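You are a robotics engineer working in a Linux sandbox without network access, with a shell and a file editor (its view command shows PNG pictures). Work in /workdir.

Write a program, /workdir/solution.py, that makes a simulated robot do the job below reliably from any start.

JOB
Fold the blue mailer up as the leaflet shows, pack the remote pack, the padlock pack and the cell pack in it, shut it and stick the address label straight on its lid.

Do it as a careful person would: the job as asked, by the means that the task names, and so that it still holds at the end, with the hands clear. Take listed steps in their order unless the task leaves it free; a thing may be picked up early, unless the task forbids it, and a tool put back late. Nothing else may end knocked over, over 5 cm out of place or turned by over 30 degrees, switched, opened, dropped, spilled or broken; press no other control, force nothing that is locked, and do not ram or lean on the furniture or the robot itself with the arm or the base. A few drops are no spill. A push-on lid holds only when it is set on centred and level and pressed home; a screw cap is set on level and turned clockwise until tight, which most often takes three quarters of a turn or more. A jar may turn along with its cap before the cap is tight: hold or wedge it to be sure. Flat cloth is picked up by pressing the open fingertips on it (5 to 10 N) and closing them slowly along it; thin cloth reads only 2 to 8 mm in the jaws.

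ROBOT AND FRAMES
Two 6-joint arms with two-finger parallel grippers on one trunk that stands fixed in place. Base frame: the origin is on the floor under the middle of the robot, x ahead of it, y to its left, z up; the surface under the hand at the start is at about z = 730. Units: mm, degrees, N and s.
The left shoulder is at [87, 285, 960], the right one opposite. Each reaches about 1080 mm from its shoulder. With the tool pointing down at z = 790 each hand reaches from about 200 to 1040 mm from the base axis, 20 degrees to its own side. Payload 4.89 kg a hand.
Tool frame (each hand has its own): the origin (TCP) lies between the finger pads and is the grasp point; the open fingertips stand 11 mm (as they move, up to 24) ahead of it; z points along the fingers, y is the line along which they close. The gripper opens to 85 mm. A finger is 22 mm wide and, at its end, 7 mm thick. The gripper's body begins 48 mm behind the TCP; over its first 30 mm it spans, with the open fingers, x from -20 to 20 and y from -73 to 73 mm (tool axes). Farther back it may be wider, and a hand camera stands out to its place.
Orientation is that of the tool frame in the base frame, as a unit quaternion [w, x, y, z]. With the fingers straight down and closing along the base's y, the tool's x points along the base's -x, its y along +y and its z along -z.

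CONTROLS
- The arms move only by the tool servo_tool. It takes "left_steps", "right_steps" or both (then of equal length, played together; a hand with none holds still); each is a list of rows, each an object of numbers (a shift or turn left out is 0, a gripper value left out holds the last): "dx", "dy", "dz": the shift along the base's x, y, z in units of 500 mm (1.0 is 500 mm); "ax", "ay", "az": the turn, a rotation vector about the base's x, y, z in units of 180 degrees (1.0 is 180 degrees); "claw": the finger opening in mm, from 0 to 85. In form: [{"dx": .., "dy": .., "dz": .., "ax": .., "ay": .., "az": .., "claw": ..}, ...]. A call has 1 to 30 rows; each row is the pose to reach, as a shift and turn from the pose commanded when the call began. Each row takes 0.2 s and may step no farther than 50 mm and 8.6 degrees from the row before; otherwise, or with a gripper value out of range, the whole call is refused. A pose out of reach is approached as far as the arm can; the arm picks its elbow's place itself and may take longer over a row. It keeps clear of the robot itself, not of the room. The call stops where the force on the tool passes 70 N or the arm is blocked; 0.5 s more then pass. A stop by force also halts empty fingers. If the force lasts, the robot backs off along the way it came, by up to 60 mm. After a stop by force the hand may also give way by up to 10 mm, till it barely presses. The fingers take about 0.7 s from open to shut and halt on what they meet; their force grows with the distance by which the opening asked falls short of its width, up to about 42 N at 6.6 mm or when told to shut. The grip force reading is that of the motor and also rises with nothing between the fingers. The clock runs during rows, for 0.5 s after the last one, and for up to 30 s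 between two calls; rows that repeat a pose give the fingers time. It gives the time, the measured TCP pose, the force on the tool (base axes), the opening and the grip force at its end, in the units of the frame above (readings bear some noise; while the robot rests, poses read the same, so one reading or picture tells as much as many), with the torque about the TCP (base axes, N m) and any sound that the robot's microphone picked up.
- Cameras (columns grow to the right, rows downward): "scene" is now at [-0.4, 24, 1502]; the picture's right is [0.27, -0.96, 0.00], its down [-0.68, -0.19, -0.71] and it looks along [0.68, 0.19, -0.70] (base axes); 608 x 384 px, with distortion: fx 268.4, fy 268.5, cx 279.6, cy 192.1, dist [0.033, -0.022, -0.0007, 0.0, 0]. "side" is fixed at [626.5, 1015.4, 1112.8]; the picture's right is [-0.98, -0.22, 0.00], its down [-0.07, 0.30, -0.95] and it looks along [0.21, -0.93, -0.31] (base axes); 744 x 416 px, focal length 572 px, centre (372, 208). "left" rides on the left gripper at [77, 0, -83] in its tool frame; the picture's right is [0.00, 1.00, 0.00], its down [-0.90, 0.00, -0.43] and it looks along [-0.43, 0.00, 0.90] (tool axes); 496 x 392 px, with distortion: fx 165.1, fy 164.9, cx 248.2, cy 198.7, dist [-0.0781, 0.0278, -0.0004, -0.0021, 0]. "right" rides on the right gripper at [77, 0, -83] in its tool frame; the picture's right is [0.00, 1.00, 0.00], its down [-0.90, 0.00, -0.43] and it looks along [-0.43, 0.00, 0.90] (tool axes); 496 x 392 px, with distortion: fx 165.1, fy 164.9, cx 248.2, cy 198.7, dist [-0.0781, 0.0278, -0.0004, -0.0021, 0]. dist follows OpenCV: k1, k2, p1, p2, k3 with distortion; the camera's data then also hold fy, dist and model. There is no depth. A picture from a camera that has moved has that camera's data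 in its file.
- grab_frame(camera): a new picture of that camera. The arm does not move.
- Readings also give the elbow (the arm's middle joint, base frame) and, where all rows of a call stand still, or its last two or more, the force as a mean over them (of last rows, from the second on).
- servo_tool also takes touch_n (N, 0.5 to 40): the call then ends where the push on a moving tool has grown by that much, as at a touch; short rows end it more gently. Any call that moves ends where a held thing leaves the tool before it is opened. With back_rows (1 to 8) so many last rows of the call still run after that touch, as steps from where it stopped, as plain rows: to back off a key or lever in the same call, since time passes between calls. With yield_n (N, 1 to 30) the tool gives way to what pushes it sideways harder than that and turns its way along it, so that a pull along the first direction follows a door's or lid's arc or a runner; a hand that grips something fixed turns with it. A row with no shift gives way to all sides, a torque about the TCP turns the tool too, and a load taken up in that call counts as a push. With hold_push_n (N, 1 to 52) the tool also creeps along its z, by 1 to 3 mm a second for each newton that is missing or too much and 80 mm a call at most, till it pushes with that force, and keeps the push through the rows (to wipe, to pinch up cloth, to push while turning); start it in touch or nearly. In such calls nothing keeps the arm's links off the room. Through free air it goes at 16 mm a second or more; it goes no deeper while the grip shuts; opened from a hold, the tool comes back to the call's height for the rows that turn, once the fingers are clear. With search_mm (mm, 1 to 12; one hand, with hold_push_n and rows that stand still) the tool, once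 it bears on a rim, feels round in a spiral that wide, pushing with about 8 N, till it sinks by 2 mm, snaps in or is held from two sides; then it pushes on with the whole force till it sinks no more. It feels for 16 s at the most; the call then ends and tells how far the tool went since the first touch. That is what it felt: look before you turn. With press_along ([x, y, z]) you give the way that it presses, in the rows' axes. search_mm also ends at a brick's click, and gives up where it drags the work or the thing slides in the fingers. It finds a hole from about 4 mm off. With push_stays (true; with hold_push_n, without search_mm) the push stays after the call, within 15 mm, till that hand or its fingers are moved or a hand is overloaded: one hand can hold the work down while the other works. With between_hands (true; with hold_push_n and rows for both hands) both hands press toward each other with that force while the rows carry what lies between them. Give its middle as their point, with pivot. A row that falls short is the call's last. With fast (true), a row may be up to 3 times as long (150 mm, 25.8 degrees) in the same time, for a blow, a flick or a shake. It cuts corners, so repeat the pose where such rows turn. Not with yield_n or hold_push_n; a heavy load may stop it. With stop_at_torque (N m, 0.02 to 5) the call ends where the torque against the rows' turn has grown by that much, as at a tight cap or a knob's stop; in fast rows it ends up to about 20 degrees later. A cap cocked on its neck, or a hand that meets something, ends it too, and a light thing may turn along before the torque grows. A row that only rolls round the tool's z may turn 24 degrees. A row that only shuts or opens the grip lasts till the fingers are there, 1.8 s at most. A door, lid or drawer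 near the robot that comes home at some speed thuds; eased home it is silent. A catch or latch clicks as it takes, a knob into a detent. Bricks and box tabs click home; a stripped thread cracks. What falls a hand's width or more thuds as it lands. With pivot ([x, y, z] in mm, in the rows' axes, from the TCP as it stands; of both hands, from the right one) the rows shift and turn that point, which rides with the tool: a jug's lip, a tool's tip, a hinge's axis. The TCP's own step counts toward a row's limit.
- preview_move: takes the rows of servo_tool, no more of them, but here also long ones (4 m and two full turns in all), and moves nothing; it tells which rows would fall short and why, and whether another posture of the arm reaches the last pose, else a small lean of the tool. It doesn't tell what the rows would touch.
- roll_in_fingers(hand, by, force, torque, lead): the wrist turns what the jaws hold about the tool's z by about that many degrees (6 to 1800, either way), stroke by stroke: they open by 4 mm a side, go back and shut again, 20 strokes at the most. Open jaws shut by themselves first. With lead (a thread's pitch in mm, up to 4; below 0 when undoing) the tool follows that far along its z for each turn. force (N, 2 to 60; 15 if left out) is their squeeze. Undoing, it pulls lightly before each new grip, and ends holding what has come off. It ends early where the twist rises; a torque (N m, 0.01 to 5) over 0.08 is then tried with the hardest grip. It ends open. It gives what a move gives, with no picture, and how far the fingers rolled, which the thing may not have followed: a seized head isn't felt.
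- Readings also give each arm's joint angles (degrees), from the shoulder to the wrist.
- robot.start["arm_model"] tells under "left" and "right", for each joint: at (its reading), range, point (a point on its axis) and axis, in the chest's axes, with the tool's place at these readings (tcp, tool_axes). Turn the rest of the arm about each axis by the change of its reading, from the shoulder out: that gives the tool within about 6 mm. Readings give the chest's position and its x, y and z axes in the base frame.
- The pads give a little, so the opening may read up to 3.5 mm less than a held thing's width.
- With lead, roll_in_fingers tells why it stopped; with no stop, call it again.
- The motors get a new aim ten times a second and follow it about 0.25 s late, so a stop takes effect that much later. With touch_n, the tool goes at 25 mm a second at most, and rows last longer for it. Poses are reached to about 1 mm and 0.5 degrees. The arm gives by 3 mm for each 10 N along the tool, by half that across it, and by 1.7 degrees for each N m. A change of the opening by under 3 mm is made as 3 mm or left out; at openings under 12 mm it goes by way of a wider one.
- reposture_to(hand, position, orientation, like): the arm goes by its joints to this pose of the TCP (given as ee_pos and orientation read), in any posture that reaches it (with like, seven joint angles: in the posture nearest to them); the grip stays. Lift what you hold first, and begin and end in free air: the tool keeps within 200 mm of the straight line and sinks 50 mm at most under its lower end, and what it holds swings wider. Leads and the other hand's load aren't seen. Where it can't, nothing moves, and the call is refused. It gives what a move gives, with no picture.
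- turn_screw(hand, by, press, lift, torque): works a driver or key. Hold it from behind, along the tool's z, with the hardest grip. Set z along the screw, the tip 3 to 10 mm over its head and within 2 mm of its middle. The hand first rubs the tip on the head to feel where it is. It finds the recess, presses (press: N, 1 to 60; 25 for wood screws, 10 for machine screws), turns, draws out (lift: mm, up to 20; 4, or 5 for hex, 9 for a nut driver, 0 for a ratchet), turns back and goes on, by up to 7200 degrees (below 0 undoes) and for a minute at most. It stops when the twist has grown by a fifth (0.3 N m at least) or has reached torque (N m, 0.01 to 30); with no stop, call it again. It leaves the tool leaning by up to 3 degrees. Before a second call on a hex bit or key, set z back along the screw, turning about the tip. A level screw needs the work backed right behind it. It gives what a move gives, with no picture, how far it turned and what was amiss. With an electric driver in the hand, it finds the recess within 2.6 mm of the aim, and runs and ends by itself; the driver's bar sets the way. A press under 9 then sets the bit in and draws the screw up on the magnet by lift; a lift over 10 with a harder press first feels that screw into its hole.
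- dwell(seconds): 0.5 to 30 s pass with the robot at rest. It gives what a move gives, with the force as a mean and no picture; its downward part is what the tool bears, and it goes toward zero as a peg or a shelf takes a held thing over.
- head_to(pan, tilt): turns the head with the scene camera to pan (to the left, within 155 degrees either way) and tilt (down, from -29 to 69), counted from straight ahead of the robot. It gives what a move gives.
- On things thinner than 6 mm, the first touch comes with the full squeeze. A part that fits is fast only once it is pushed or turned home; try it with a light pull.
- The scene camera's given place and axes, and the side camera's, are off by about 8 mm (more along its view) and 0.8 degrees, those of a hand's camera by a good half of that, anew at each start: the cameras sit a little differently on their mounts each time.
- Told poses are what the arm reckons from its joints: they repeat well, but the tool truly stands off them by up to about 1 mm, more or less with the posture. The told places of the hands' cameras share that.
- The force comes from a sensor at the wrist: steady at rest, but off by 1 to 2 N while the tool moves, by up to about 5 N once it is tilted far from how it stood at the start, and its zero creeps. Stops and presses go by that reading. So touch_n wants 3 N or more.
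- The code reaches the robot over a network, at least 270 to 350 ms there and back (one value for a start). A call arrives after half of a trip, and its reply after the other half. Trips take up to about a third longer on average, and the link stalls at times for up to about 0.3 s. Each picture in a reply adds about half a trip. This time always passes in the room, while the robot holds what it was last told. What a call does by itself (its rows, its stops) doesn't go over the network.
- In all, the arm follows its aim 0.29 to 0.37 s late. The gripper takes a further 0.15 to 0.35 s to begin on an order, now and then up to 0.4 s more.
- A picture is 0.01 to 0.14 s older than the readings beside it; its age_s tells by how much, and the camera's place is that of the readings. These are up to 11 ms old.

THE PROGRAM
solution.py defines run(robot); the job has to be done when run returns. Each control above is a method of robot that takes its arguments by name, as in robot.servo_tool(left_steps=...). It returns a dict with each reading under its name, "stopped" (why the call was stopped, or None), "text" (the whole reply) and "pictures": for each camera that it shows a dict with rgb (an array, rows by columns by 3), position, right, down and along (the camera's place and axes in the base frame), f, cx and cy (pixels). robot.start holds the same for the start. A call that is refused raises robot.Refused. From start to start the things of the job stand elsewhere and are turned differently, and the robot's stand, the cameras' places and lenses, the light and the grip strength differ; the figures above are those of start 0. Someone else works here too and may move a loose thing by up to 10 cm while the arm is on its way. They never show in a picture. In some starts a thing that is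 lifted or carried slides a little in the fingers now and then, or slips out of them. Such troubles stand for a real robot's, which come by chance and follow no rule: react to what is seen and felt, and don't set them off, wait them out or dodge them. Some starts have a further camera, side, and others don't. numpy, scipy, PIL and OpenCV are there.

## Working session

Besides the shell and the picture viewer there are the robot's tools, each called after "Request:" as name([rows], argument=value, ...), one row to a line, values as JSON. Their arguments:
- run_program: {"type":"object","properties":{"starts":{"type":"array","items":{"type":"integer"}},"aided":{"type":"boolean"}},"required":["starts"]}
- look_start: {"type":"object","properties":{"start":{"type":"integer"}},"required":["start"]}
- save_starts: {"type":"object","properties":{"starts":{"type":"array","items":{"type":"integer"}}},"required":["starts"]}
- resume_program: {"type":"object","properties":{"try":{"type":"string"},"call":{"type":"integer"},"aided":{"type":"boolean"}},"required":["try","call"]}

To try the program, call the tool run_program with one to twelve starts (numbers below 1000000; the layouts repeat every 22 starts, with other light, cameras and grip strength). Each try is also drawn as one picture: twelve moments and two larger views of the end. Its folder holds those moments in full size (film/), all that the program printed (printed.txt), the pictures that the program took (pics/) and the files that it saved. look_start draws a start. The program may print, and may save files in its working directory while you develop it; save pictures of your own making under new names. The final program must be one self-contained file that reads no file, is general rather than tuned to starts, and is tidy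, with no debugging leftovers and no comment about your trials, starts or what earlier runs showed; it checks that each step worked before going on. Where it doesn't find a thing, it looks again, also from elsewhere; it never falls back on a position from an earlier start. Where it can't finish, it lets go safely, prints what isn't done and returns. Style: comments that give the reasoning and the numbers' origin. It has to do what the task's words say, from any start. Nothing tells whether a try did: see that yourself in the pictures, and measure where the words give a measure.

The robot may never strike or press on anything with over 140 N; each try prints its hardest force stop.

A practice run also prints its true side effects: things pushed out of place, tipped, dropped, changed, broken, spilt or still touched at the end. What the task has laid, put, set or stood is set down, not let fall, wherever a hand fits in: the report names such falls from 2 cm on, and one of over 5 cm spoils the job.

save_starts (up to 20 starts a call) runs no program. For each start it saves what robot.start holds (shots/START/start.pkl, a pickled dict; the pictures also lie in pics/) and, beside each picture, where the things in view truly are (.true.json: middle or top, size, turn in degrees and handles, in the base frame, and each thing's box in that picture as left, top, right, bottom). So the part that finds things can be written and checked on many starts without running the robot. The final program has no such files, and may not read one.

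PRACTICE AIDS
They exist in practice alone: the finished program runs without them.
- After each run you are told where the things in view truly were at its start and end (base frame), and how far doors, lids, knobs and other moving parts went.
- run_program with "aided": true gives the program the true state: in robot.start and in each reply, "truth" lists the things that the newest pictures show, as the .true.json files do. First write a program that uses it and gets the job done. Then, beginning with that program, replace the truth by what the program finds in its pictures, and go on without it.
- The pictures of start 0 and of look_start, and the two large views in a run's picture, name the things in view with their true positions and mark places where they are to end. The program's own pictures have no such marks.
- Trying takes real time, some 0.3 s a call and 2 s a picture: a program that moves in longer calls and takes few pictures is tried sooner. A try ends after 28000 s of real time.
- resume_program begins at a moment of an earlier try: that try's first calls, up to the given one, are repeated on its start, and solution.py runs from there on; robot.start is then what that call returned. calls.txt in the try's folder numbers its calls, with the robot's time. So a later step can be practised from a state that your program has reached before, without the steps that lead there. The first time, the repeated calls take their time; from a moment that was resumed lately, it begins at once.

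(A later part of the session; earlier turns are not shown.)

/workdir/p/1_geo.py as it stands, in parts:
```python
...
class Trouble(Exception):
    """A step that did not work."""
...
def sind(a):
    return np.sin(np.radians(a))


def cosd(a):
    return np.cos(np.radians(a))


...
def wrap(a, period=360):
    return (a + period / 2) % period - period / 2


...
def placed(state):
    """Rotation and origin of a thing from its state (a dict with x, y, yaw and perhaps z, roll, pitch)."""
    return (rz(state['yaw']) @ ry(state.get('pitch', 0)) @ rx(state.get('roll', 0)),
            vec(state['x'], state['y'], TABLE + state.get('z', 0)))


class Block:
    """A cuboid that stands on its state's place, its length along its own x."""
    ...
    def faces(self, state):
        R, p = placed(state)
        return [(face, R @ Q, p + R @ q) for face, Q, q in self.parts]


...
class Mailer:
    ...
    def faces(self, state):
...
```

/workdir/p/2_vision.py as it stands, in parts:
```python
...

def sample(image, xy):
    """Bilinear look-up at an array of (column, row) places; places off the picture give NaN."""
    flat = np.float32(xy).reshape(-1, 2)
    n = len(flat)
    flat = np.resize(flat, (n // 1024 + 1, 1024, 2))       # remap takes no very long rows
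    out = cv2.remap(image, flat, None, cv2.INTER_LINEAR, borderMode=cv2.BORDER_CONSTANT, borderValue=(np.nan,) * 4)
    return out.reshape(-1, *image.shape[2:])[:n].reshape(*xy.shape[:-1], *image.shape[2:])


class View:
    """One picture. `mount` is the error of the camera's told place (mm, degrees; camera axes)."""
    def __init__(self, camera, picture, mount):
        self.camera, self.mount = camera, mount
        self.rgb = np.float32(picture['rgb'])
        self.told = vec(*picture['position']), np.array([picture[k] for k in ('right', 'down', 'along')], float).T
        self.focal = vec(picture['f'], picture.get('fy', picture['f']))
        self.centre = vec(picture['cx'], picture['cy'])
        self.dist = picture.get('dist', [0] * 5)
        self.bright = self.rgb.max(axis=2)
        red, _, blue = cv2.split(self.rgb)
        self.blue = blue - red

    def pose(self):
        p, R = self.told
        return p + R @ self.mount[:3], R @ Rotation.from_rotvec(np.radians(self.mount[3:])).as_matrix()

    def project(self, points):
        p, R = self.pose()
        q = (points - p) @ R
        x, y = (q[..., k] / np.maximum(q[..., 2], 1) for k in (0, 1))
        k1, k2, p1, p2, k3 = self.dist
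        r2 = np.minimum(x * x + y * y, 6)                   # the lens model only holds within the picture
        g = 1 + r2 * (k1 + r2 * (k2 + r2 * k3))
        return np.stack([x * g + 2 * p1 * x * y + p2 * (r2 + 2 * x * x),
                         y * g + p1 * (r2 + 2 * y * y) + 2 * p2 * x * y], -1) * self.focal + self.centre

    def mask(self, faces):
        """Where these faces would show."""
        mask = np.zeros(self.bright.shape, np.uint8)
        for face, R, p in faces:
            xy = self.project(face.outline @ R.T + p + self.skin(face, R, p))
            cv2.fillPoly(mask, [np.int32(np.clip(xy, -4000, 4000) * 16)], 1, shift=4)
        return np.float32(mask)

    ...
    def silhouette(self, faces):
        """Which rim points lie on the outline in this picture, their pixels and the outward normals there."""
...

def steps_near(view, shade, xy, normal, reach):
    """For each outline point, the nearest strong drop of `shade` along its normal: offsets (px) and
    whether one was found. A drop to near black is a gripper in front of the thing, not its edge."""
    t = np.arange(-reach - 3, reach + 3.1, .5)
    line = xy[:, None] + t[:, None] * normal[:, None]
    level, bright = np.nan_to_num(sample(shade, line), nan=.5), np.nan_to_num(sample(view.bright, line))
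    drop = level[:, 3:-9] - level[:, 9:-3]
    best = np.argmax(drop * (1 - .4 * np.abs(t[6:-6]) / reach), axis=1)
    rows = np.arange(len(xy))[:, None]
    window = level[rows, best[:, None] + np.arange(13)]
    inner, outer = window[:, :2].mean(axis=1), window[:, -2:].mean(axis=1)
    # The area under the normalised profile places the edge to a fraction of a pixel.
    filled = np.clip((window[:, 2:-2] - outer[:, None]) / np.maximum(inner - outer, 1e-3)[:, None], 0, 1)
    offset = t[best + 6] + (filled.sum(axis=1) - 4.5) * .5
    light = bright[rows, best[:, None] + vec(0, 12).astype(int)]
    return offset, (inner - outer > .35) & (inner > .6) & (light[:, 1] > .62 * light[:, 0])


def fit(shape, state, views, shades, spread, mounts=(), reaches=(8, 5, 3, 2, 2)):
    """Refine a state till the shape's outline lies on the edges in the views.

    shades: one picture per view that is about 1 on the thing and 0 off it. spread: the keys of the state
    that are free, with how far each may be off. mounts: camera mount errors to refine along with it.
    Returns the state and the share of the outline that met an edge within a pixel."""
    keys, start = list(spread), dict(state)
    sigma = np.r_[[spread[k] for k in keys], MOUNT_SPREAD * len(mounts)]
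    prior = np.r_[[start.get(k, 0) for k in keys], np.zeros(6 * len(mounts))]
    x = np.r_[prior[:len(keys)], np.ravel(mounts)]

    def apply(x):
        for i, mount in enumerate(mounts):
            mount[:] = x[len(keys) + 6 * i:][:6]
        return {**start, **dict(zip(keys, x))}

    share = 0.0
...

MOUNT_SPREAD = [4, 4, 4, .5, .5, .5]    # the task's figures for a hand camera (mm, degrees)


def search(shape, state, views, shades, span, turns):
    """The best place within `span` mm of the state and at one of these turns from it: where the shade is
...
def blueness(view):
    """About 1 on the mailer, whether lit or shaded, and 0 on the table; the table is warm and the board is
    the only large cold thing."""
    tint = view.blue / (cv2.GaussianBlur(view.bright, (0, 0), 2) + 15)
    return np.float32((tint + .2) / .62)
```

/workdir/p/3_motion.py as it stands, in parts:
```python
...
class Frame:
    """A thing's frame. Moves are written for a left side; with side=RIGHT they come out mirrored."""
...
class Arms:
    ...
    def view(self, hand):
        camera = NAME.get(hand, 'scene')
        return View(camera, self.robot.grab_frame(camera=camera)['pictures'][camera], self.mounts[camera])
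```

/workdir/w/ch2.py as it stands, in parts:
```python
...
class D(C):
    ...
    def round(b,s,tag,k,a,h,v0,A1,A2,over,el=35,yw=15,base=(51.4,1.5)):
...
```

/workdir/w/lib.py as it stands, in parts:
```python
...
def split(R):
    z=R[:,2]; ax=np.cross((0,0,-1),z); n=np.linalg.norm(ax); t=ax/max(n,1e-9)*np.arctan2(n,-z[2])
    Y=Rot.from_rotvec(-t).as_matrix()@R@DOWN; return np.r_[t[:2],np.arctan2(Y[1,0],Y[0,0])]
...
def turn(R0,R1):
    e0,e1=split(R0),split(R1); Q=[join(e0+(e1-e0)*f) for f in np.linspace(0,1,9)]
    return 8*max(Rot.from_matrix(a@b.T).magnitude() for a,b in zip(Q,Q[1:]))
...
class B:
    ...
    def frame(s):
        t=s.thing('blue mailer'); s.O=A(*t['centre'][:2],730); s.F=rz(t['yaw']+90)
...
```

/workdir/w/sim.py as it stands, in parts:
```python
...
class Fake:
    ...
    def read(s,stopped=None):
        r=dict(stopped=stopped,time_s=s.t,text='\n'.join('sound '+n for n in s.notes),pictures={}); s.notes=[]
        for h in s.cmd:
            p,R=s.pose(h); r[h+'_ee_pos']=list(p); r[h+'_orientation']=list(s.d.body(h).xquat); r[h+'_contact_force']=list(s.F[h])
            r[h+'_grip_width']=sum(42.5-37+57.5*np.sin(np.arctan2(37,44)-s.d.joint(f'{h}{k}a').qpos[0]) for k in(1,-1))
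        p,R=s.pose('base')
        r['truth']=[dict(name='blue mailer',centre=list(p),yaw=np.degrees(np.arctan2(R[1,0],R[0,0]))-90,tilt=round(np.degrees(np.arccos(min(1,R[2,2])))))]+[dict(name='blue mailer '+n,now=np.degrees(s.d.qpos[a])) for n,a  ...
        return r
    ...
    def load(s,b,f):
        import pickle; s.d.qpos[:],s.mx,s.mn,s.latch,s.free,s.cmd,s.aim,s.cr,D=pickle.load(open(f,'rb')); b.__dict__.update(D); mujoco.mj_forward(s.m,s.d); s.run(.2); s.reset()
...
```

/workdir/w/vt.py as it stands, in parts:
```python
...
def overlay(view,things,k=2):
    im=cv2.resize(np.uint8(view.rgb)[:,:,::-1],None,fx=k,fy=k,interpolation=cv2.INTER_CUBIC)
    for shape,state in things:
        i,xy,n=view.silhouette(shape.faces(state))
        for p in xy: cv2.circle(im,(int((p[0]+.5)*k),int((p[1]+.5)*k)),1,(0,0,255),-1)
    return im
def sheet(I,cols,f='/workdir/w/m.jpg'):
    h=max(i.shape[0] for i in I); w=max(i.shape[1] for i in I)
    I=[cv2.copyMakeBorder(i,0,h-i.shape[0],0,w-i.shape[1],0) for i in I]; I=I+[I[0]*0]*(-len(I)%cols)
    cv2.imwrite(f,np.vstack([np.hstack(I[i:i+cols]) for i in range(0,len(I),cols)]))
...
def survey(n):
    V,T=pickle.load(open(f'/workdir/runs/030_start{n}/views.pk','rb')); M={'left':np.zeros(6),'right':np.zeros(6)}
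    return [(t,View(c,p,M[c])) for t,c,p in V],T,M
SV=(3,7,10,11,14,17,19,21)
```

View /workdir/w/m.jpg

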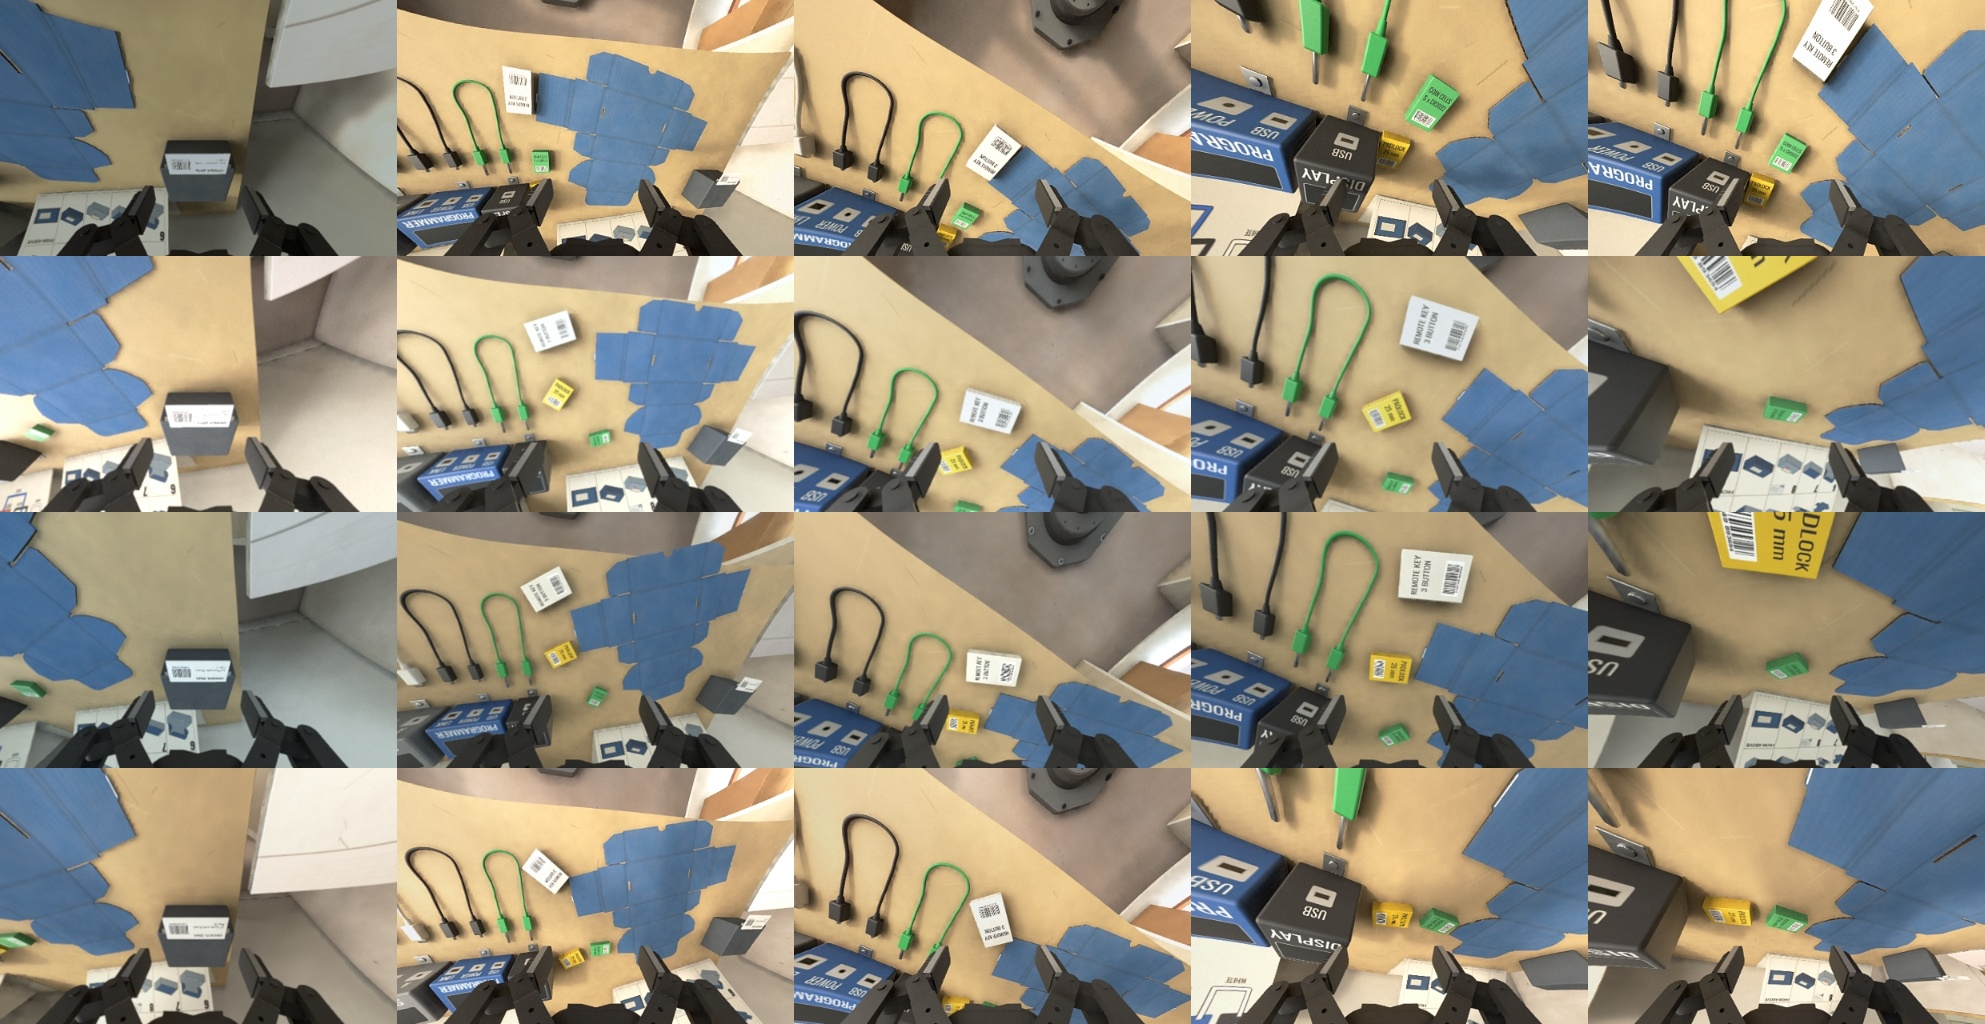

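```bash
cd /workdir; cat > w/v2.py <<'E'
exec(open('/workdir/w/vt.py').read())
def calib(n):
    V,T,M=survey(n); t=T['blue mailer']; C=[v for k,v in V if k=='cal']; S=[blueness(v) for v in C]
    s=dict(x=t['centre'][0]+5,y=t['centre'][1]-5,yaw=t['yaw']+92)
    s,q=fit(MAILER,s,C,S,dict(x=20,y=20,yaw=10),reaches=(12,8))
    s,q=fit(MAILER,s,C,S,dict(x=20,y=20,yaw=10),[M['left'],M['right']],reaches=(8,5,4,3,2,2))
    return V,T,M,s,q
if __name__=='__main__':
    I=[];N={}
    for n in SV:
        V,T,M,s,q=calib(n); t=T['blue mailer']; N.update(T)
        print(n,vec(s['x'],s['y'],s['yaw'])-vec(*t['centre'][:2],t['yaw']+90),round(q,2),M['left'],M['right'])
        if n in(3,17):
            X,Y=np.meshgrid(np.arange(1150,560,-1.),np.arange(660,-320,-1.),indexing='ij'); P=np.stack([X,Y,0*X+730],-1)
            for k in(1,6,8): I.append(cv2.resize(np.uint8(np.nan_to_num(sample(V[k][1].rgb,V[k][1].project(P))))[:,:,::-1],None,fx=.65,fy=.65,interpolation=cv2.INTER_AREA))
    sheet(I,3)
    for k,t in N.items():
        if not k.startswith('blue m'): print(k,t.get('centre'),t.get('size'),t.get('foot_top_z'))
E
python w/v2.py; grep -ho "'text': '[^']*'" runs/030*/log.txt | sort | uniq -c | sort -rn | cut -c1-330 | head -5
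```

```text
3 [ 0.4  -0.04 -0.07] 0.92 [ 1.32 -4.66 -8.06 -0.27  0.19 -0.3 ] [  0.68   0.8  -11.04  -0.46  -0.27  -0.44]
7 [-0.65  0.3  -0.45] 0.91 [ 0.89 -0.89 -1.5  -0.6  -0.14  0.44] [ 5.68 -1.25 -0.46 -0.1  -0.16  0.49]
10 [-0.83 -0.39  0.64] 0.9 [ 4.09 -4.88 -4.72 -0.09  0.04 -0.12] [ 3.95 -0.69 -6.48 -0.43  0.19  0.14]
11 [ 0.9  -0.69 -0.4 ] 0.92 [ 0.17  0.95 -9.1  -0.47  0.39  0.06] [ 0.01 -1.09 -7.59 -0.23 -0.01 -0.19]
14 [-1.22 -0.37  0.14] 0.92 [ 2.24 -0.39 -6.66 -0.48  0.6  -0.42] [ -1.16   2.33 -15.89  -0.07   0.33   0.04]
17 [-1.49 -0.18  0.09] 0.93 [ 2.8  -2.67 -5.39 -0.11  0.19 -0.35] [ 1.98  0.15 -4.77 -0.1   0.01 -0.04]
19 [-2.17 -0.45  0.01] 0.93 [-2.6   0.27  8.67 -0.47  0.02 -0.49] [-1.88 -2.02 -9.22 -0.24  0.18 -0.33]
21 [ 0.45  0.23 -0.5 ] 0.91 [ 0.2   1.85 -0.7  -0.48  0.17 -0.26] [-0.65  0.26 -8.96 -0.33  0.37 -0.41]
remote pack [927.0, 103.0, 739.0] [46.0, 76.0, 18.0] [730.0, 748.0]
padlock pack [1030.0, 75.0, 738.0] [40.0, 58.0, 17.0] [730.0, 747.0]
cell pack [707.0, 92.0, 738.0] [36.0, 54.0, 16.0] [730.0, 746.0]
address label [987.0, 522.0, 806.0] [89.0, 44.0, 0.0] [805.0, 806.0]
green lead [777.0, -70.0, 734.0] None None
black lead [777.0, -175.0, 734.0] None None
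white lead [776.0, -280.0, 734.0] None None
green plug [878.0, -96.0, 737.0] [17.0, 15.0, 72.0] [730.0, 745.0]
label feeder [1047.0, 509.0, 767.0] [120.0, 118.0, 75.0] [730.0, 805.0]
black plug [868.0, -149.0, 737.0] [17.0, 15.0, 52.0] [730.0, 745.0]
mailer leaflet [1151.0, 152.0, 863.0] [420.0, 193.0, 265.0] [730.0, 995.0]
     12 'text': 'every row is in reach'
      1 'text': 'right hand would fall short: row 1, 2 (row 1: joint 3 at its end (1 is at the shoulder); short by 88.0 mm and 29.0 degrees; no clear posture reaches the last pose from here)'
      1 'text': 'right hand would fall short: row 1, 2 (row 1: joint 3 at its end (1 is at the shoulder); short by 86.0 mm and 50.0 degrees; no clear posture reaches the last pose from here)'
      1 'text': 'right hand would fall short: row 1, 2 (row 1: joint 3 at its end (1 is at the shoulder); short by 83.0 mm and 12.0 degrees; no clear posture reaches the last pose from here)'
      1 'text': 'right hand would fall short: row 1, 2 (row 1: joint 3 at its end (1 is at the shoulder); short by 56.0 mm and 23.0 degrees; no clear posture reaches the last pose from here; it does with the tool turned by [11.0, -28.0, 0.0] degrees about the base axes)'
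```

View /workdir/w/m.jpg

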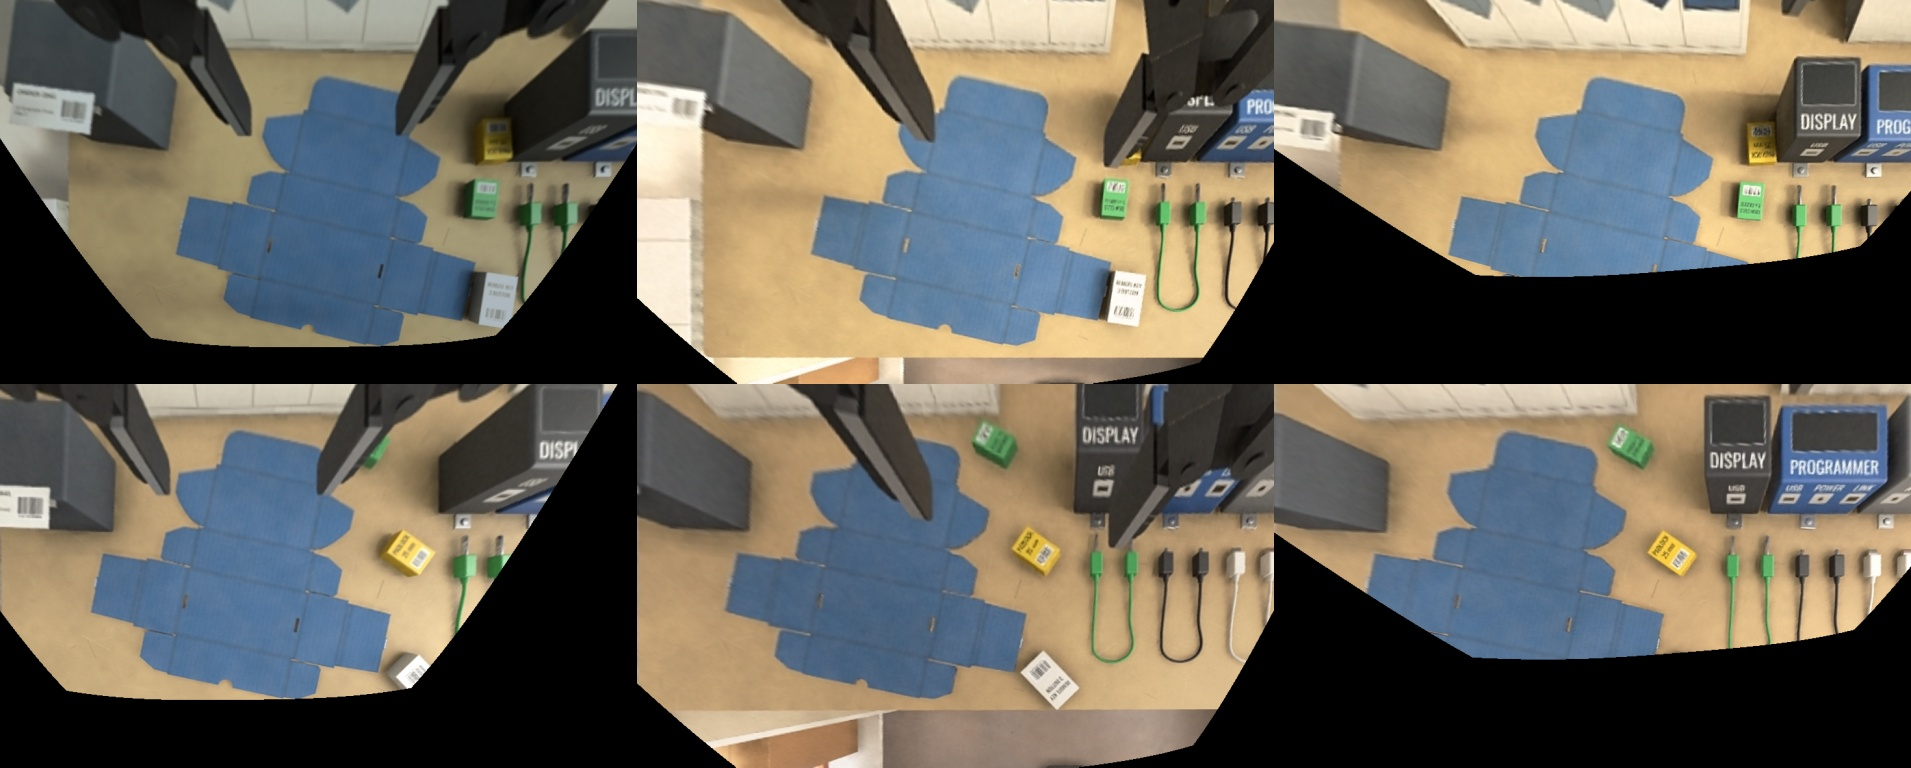

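```bash
cd /workdir; python - <<'E'
src=open('/workdir/w/v2.py').read().split("if __name__")[0]
exec(src)
import re
for name,spread in (('z8',[4,4,9,.5,.5,.5,1e-3]),('z8+f',[4,4,9,.5,.5,.5,1.5])):
    code=open('/workdir/p/2_vision.py').read().replace('6 * len(mounts)','7 * len(mounts)').replace('6 * i:][:6]','7 * i:][:7]').replace('self.mount[3:]','self.mount[3:6]').replace('* self.focal +','* self.focal * (1+self.mount[6]/100) +')
    exec(code); MOUNT_SPREAD=spread
    def survey(n):
        V,T=pickle.load(open(f'/workdir/runs/030_start{n}/views.pk','rb')); M={'left':np.zeros(7),'right':np.zeros(7)}
        return [(t,View(c,p,M[c])) for t,c,p in V],T,M
    print(name)
    for n in SV:
        V,T,M,s,q=calib(n); t=T['blue mailer']; r=[]
        for k,v in V:
            if k=='cal':
                i,xy,nn=v.silhouette(MAILER.faces(s)); o,f=steps_near(v,blueness(v),xy,nn,2); r.append(o[f])
        r=np.concatenate(r)
        print(n,vec(s['x'],s['y'],s['yaw'])-vec(*t['centre'][:2],t['yaw']+90),'med%.2f mad%.3f'%(np.median(r),np.median(abs(r-np.median(r)))),M['left'][[2,6]],M['right'][[2,6]])
E
```

```text
z8
3 [ 0.31 -0.03 -0.07] med-0.01 mad0.225 [-8.36 -0.  ] [-11.34  -0.  ]
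7 [-0.65  0.31 -0.45] med0.00 mad0.233 [-1.52 -0.  ] [-0.48 -0.  ]
10 [-0.92 -0.38  0.65] med0.02 mad0.259 [-4.89 -0.  ] [-6.67 -0.  ]
11 [ 0.83 -0.7  -0.41] med-0.01 mad0.206 [-9.31 -0.  ] [-8.04 -0.  ]
14 [-1.33 -0.25  0.11] med-0.02 mad0.223 [-6.84 -0.  ] [-17.1  -0. ]
17 [-1.52 -0.15  0.09] med-0.00 mad0.227 [-5.5 -0. ] [-5.06 -0.  ]
19 [-2.11 -0.4  -0.03] med-0.02 mad0.219 [ 8.87 -0.  ] [-9.48 -0.  ]
21 [ 0.47  0.25 -0.5 ] med-0.06 mad0.212 [-0.69 -0.  ] [-9.72 -0.  ]
z8+f
3 [ 0.33  0.05 -0.08] med-0.00 mad0.207 [-6.41 -0.77] [-8.43 -0.88]
7 [-0.57  0.31 -0.47] med0.01 mad0.228 [ 0.09 -0.63] [ 0.04 -0.16]
10 [-0.94 -0.38  0.7 ] med0.04 mad0.251 [-3.15 -0.69] [-3.81 -0.89]
11 [ 0.93 -0.61 -0.44] med-0.00 mad0.197 [-7.24 -0.75] [-5.57 -0.76]
14 [-1.33 -0.21  0.1 ] med-0.02 mad0.217 [-5.69 -0.45] [-13.85  -0.95]
17 [-1.56 -0.16  0.1 ] med0.00 mad0.227 [-4.53 -0.39] [-4.47 -0.17]
19 [-2.12 -0.34 -0.03] med-0.02 mad0.211 [ 9.79 -0.38] [-6.41 -0.93]
21 [ 0.44  0.24 -0.5 ] med-0.04 mad0.209 [ 0.65 -0.57] [-7.07 -0.74]
```

```bash
cd /workdir; python - <<'E'
s=open('p/2_vision.py').read()
s=s.replace("MOUNT_SPREAD = [4, 4, 4, .5, .5, .5]    # the task's figures for a hand camera (mm, degrees)\n\n\n","")
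s=s.replace("def sample(image","MOUNT_SPREAD = [4, 4, 8, .5, .5, .5]    # the task's figures for a hand camera's error (mm, degrees)\n\n\ndef sample(image",1)
s=s.replace("""        red, _, blue = cv2.split(self.rgb)
        self.blue = blue - red
""","""        # A hand's own fingers fill its picture from 11 degrees under the middle on.
        self.fingers_row = self.centre[1] + .2 * self.focal[1] if camera in NAME.values() else np.inf
""")
s=s.replace("""    def mask(self, faces):""","""    def at(self, image, points):
        \"\"\"The image's values where these points show, NaN where they don't.\"\"\"
        xy = self.project(points)
        xy[xy[..., 1] > self.fingers_row] = -9
        return sample(image, xy)

    def mask(self, faces):""")
s=s.replace("def steps_near(view, shade, xy, normal, reach):","def steps_near(view, shade, xy, normal, reach, dim):")
s=s.replace("A drop to near black is a gripper in front of the thing, not its edge.","A drop to less than `dim` of the brightness is a black gripper in front\n    of the thing, not its edge.")
s=s.replace("> .62 * light","> dim * light").replace("reaches=(8, 5, 3, 2, 2)):","reaches=(8, 5, 3, 2, 2), dim=.62):").replace("xy, normal, reach)\n            marks","xy, normal, reach, dim)\n            marks")
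s=s.replace("tint = view.blue / (","tint = (view.rgb[..., 2] - view.rgb[..., 0]) / (")
s+='''

def relative_colours(view, table):
    """The picture divided by the table's colour in it, which takes out the light's cast and strength."""
    seen = view.at(view.rgb, table.cells[::6, ::6]).reshape(-1, 3)
    seen = seen[np.isfinite(seen[:, 0])]
    wood = seen[(seen[:, 0] > 60) & (seen[:, 2] < .85 * seen[:, 0])]
    if len(wood) < 20:
        raise Trouble('no table in the picture')
    return cv2.split(view.rgb / np.median(wood, axis=0))


def shade_of(colour, view, table):
    """About 1 on a thing of this colour and 0 elsewhere. Against the table's (1, 1, 1), white paper reads
    about (1.1, 1.3, 1.8), the yellow pack (1.1, 1.1, 0.3) and the green one (0.4, 1.0, 0.7)."""
    r, g, b = relative_colours(view, table)
    level = cv2.GaussianBlur(g, (0, 0), 1.5) + .1
    white = np.minimum((b - r) / level / .3, (r - .45) / .35)
    own = {'white': white, 'yellow': (g - b) / level / .55,
           'green': (g - r - 2 * np.maximum(b - g, 0)) / level / .45}[colour]
    # Print and barcode stickers belong to the thing: close them over.
    return cv2.morphologyEx(np.float32(np.clip(own, 0, 1.2)), cv2.MORPH_CLOSE, np.ones((3, 3)))


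class Table:
    """The table seen from above, in cells of 2 mm: its front edge and what lies on it."""

    CELL = 2.0

    def __init__(self, views, blank):
        self.edge, self.yaw = self.front_edge(views, blank)
        self.frame = Frame(dict(x=self.edge, y=blank['y'], yaw=self.yaw))
        # As deep as the arms reach, and wide enough for everything that lies round the blank.
        self.u, self.v = np.arange(0, 470, self.CELL), np.arange(-600, 420, self.CELL)
        u, v = np.meshgrid(self.u, self.v, indexing='ij')
        self.cells = np.stack([u, v, 0 * u], -1) @ self.frame.R.T + self.frame.p

    @staticmethod
    def front_edge(views, blank):
        """The line in front of the blank's middle at which the yellow of the top ends: its x and its turn."""
        x, y = np.meshgrid(np.arange(blank['x'] - 260, blank['x'] - 30), np.arange(-330, 300, 6.), indexing='ij')
        best = -np.inf, None
        for yaw in np.arange(-8, 8.1, .5):
            points = np.stack([x - y * sind(yaw), y + blank['y'], 0 * x + TABLE], -1)
            yellow = np.array([view.at(view.rgb[..., 1] - view.rgb[..., 2], points) for view in views])
            rise = np.nan_to_num(np.clip(yellow[:, 6:] - yellow[:, :-6], -25, 25))
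            # The mailer's own rim is such a rise too; leave out whatever is blue.
            rise[np.nan_to_num(np.minimum(yellow[:, 6:], yellow[:, :-6])) < -3] = 0
            score = cv2.GaussianBlur(rise.sum(axis=(0, 2))[:, None], (0, 0), 2).ravel()
            if score.max() > best[0]:
                best = score.max(), (x[np.argmax(score) + 3, 0], yaw)
        return best[1]

    def seen_from_above(self, images, views, height):
        """The mean of these images over the views, for the cells raised to this height."""
        values = np.array([view.at(image, self.cells + (0, 0, height)) for image, view in zip(images, views)])
        return np.nansum(values, axis=0) / np.maximum(np.isfinite(values).sum(axis=0), 1.5)

    def find(self, block, colour, views, lifted=0):
        """Where a block of this colour lies: the state with the best match, and that match (0 to 1)."""
        length, width, height = block.size
        shades = [np.minimum(shade_of(colour, view, self), 1) for view in views]
        top = np.float32(self.seen_from_above(shades, views, lifted + height))
        u, v = np.meshgrid(*[np.arange(-70, 71, self.CELL)] * 2, indexing='ij')
        best = -1, None
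        for yaw in range(-90, 90, 10):
            out = np.maximum(np.abs(u * cosd(yaw) + v * sind(yaw)) - length / 2,
                             np.abs(v * cosd(yaw) - u * sind(yaw)) - width / 2)
            inside, ring = out < -1, (out > 3) & (out < 14)
            match = cv2.filter2D(top, -1, np.float32(inside / inside.sum() - ring / ring.sum()))
            if match.max() > best[0]:
                x, y, _ = self.cells[np.unravel_index(np.argmax(match), match.shape)]
                best = match.max(), dict(x=x, y=y, z=lifted, yaw=yaw + self.yaw)
        return best[1], best[0]


def refine_block(block, colour, state, views, table):
    """A block's place to a millimetre. Its sides may be too dark to show their colour, so the top alone is
    tried as well."""
    shades = [shade_of(colour, view, table) for view in views]
    length, width, height = block.size
    lifted = state.get('z', 0)
    tries = [fit(shape, {**state, 'z': z}, views, shades, dict(x=15, y=15, yaw=15), dim=0)
             for shape, z in ((block, lifted), (Block(length, width, 0), lifted + height))]
    state, share = max(tries, key=lambda t: t[1])
    return {**state, 'z': lifted}, share


PACKS = {'remote pack': (Block(76, 46, 18), 'white'),       # sizes measured on the things
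         'padlock pack': (Block(58, 40, 17), 'yellow'),
         'cell pack': (Block(54, 36, 16), 'green')}
LABEL = Block(44, 89, 0)
FEEDER = 76.0       # height at which the feeder offers the label
'''
open('p/2_vision.py','w').write(s)
E
cat > w/v3.py <<'E'
exec(open('/workdir/w/v2.py').read().split("if __name__")[0])
I=[]
for n in SV:
    V,T,M,s,q=calib(n); t0=time.time(); W=[v for k,v in V[:9] if k!='label1']
    tb=Table(W,s); o=f'{n} edge {tb.edge:.1f} {tb.yaw} t{time.time()-t0:.1f}'
    for k,(nm,(blk,col)) in enumerate(PACKS.items()):
        st,sc=tb.find(blk,col,W); t=T[nm]; err=lambda a:vec(a['x']-t['centre'][0],a['y']-t['centre'][1],wrap(a['yaw']-t['yaw']-90,180)).round(0).astype(int)
        s2,q2=refine_block(blk,col,st,W[4:],tb); s3,q3=refine_block(blk,col,st,[V[9+k][1]],tb)
        o+=f' |{sc:.2f} {err(st)} {err(s2)}{q2:.2f} {err(s3)}{q3:.2f}'
    t=T['address label']; st,sc=tb.find(LABEL,'white',W[:4],FEEDER); s3,q3=refine_block(LABEL,'white',st,[V[4][1]],tb)
    o+=f' |L {sc:.2f} {err(st)} {err(s3)}{q3:.2f}'
    print(re.sub(r'\s+',' ',o),flush=True)
E
python w/v3.py
```

```text
3 edge 600.3 0.0 t0.4 |0.83 [-1 -1 -1] [ 1 -1 0]0.89 [ 1 -2 0]0.91 |0.62 [-14 4 87] [-14 6 -87]0.36 [-15 6 -81]0.43 |0.70 [-11 6 -85] [-10 9 90]0.50 [-10 7 -90]0.55 |L 0.61 [ 2 0 -2] [1 0 1]0.81
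7 edge 599.3 -0.5 t0.3 |0.87 [-1 0 4] [-1 -1 0]0.78 [0 0 0]0.80 |0.34 [ -9 15 -82] [ -5 17 -89]0.13 [ -6 11 -90]0.23 |0.70 [ -2 -11 80] [ -8 -11 89]0.47 [-10 -13 -88]0.81 |L 0.75 [2 0 0] [-1 3 0]0.48
10 edge 599.1 0.0 t0.3 |0.78 [1 0 2] [ 0 -2 0]0.87 [0 0 0]0.94 |0.63 [ -7 -10 83] [-11 -11 89]0.51 [-11 -7 90]0.46 |0.68 [-14 1 88] [-14 2 -90]0.37 [-14 1 88]0.00 |L 0.64 [-2 1 -3] [-1 0 0]0.72
11 edge 600.8 0.0 t0.4 |0.84 [2 0 4] [2 0 0]0.99 [1 0 0]0.98 |0.54 [-6 17 -3] [-7 20 -1]0.48 [-7 20 0]0.48 |0.68 [-10 4 -79] [ -8 7 -89]0.53 [-14 -2 -88]0.65 |L 0.55 [ 2 -1 -5] [-1 0 0]0.50
14 edge 598.7 0.0 t0.4 |0.82 [0 0 4] [-1 -1 1]0.91 [-1 0 0]0.99 |0.50 [-9 10 89] [-13 7 90]0.46 [-13 8 -90]0.50 |0.73 [ -3 -11 88] [ 3 -12 -89]0.51 [-12 -16 -84]0.64 |L 0.84 [-1 1 -4] [-2 1 0]0.50
17 edge 649.5 0.0 t0.4 |0.79 [0 0 6] [0 0 0]0.96 [0 0 0]0.98 |0.59 [ 3 13 85] [ -2 13 -89]0.43 [-3 12 90]0.42 |0.70 [-12 -6 89] [-13 -2 89]0.52 [-16 -4 -89]0.57 |L 0.84 [-4 0 2] [-4 0 0]0.68
19 edge 597.9 0.0 t0.3 |0.83 [0 2 0] [-1 0 0]0.87 [-1 0 0]0.91 |0.33 [11 4 80] [ 9 -6 88]0.10 [ 7 -7 84]0.22 |0.67 [-14 2 88] [-15 4 -90]0.40 [-15 4 89]0.41 |L 0.81 [-4 2 4] [-4 1 1]0.56
21 edge 650.5 0.0 t0.3 |0.85 [-1 -1 -3] [2 1 0]0.95 [1 1 0]0.96 |0.61 [ 12 -3 -79] [ 10 7 -87]0.44 [ 9 6 -80]0.44 |0.62 [ 7 10 87] [ 1 13 -89]0.48 [ 1 13 -90]0.41 |L 0.63 [ 1 -2 1] [-1 1 0]0.84
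```

```bash
cd /workdir; python - <<'E'
s=open('p/2_vision.py').read()
a=s.index("    white = np.minimum((b - r)"); b=s.index("class Table:")
s=s[:a]+'''    white = np.minimum((b - r) / level / .3, (r - .42) / .25)
    own = {'white': white, 'yellow': (g - b) / level / .55,
           'green': (g - r - 2 * np.maximum(b - g, 0)) / level / .45}[colour]
    # A white barcode sticker covers a third of each pack, and there is black print: close that over.
    shade = np.maximum(own, white) if sticker else own
    return cv2.morphologyEx(np.float32(np.clip(shade, 0, 1)), cv2.MORPH_CLOSE, np.ones((3, 3)))


'''+s[b:]
s=s.replace("def shade_of(colour, view, table):","def shade_of(colour, view, table, sticker=True):")
s=s.replace('''        shades = [np.minimum(shade_of(colour, view, self), 1) for view in views]
        top = np.float32(self.seen_from_above(shades, views, lifted + height))
''','''        whole, own = (self.seen_from_above([shade_of(colour, view, self, sticker) for view in views], views,
                                           lifted + height) for sticker in (True, False))
''')
s=s.replace('''            match = cv2.filter2D(top, -1, np.float32(inside / inside.sum() - ring / ring.sum()))
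''','''            match = np.minimum(cv2.filter2D(whole, -1, inside / inside.sum() - ring / ring.sum()),
                               cv2.filter2D(own, -1, inside / inside.sum()) * 2.5)
''')
open('p/2_vision.py','w').write(s)
s=open('w/v3.py').read()
s=s.replace("        o+=f' |{sc","        if n in(7,19,3): I.append(crop(V[9+k][1],blk,s3))\n        o+=f' |{sc").replace("    print(re.sub","    if n in(7,19,3): I.append(crop(V[4][1],LABEL,s3))\n    print(re.sub")+"sheet(I,4)\n"
open('w/v3.py','w').write(s)
open('w/vt.py','a').write('''
def crop(v,shape,st,k=4,r=45):
    c=v.project(placed(st)[1]+(0,0,8)); im=overlay(v,[(shape,st)],k); return cv2.getRectSubPix(im,(2*r*k,int(1.5*r*k)),tuple(map(float,(c+.5)*k)))
''')
E
python w/v3.py
```

```text
3 edge 600.3 0.0 t0.4 |0.82 [-1 -1 -1] [ 1 -1 0]0.88 [ 1 -2 0]0.97 |0.58 [-14 4 87] [-14 6 -87]0.35 [-14 8 -86]0.39 |0.84 [-1 0 5] [ 0 -1 0]0.90 [ 0 -1 -1]0.91 |L 0.57 [ 2 0 -2] [0 1 1]0.52
7 edge 599.3 -0.5 t0.5 |0.87 [-1 0 4] [-1 -1 0]0.71 [1 0 0]0.76 |0.46 [ 1 5 -2] [0 3 1]0.23 [ 0 3 -1]0.48 |0.86 [-4 -1 0] [ 0 0 -1]0.94 [-1 0 1]0.96 |L 0.69 [2 0 0] [-3 1 0]0.46
10 edge 599.1 0.0 t0.4 |0.77 [1 0 2] [ 1 -2 -1]0.74 [0 0 0]0.93 |0.68 [-3 0 3] [ 1 0 -1]0.94 [ 0 -1 0]1.00 |0.68 [-4 1 -2] [ 0 0 -2]0.68 [-4 1 -2]0.00 |L 0.59 [-2 1 -3] [-2 1 0]0.46
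11 edge 600.8 0.0 t0.4 |0.83 [ 2 0 -6] [ 2 -1 -1]0.93 [1 0 0]0.95 |0.64 [ 2 -1 -3] [ 2 -1 0]0.79 [1 0 0]0.98 |0.83 [-2 0 1] [1 0 0]0.92 [1 1 1]0.98 |L 0.49 [ 2 -3 -5] [-2 0 0]0.48
14 edge 598.7 0.0 t0.4 |0.80 [0 0 4] [ 0 -1 1]0.83 [-1 0 0]0.99 |0.53 [-5 2 -1] [0 0 1]0.67 [-1 -1 0]0.97 |0.89 [-3 -1 -2] [-1 -1 0]0.94 [-3 -4 1]0.69 |L 0.84 [ 1 1 -4] [-3 -1 0]0.47
17 edge 649.5 0.0 t0.5 |0.78 [0 0 6] [0 0 0]0.91 [0 0 0]0.98 |0.66 [-3 1 -5] [0 0 0]0.93 [ 0 0 -1]0.97 |0.78 [-6 0 -1] [-1 0 -1]0.96 [-1 1 -2]0.48 |L 0.81 [-4 0 2] [-4 0 0]0.58
19 edge 597.9 0.0 t0.4 |0.83 [0 2 0] [-1 0 -1]0.67 [0 0 0]0.91 |0.35 [ -1 4 -10] [ 4 5 -3]0.24 [-2 0 -1]0.30 |0.70 [-4 0 -2] [0 0 0]0.66 [-3 -1 0]0.82 |L 0.77 [-4 2 4] [-5 1 1]0.49
21 edge 650.5 0.0 t0.4 |0.82 [-1 -1 -3] [2 1 0]0.92 [2 1 0]0.95 |0.64 [-6 1 1] [1 0 0]0.86 [1 0 2]0.89 |0.85 [ 1 0 -3] [1 1 0]0.96 [1 1 0]0.99 |L 0.61 [ 1 -2 1] [-1 1 0]0.70
```

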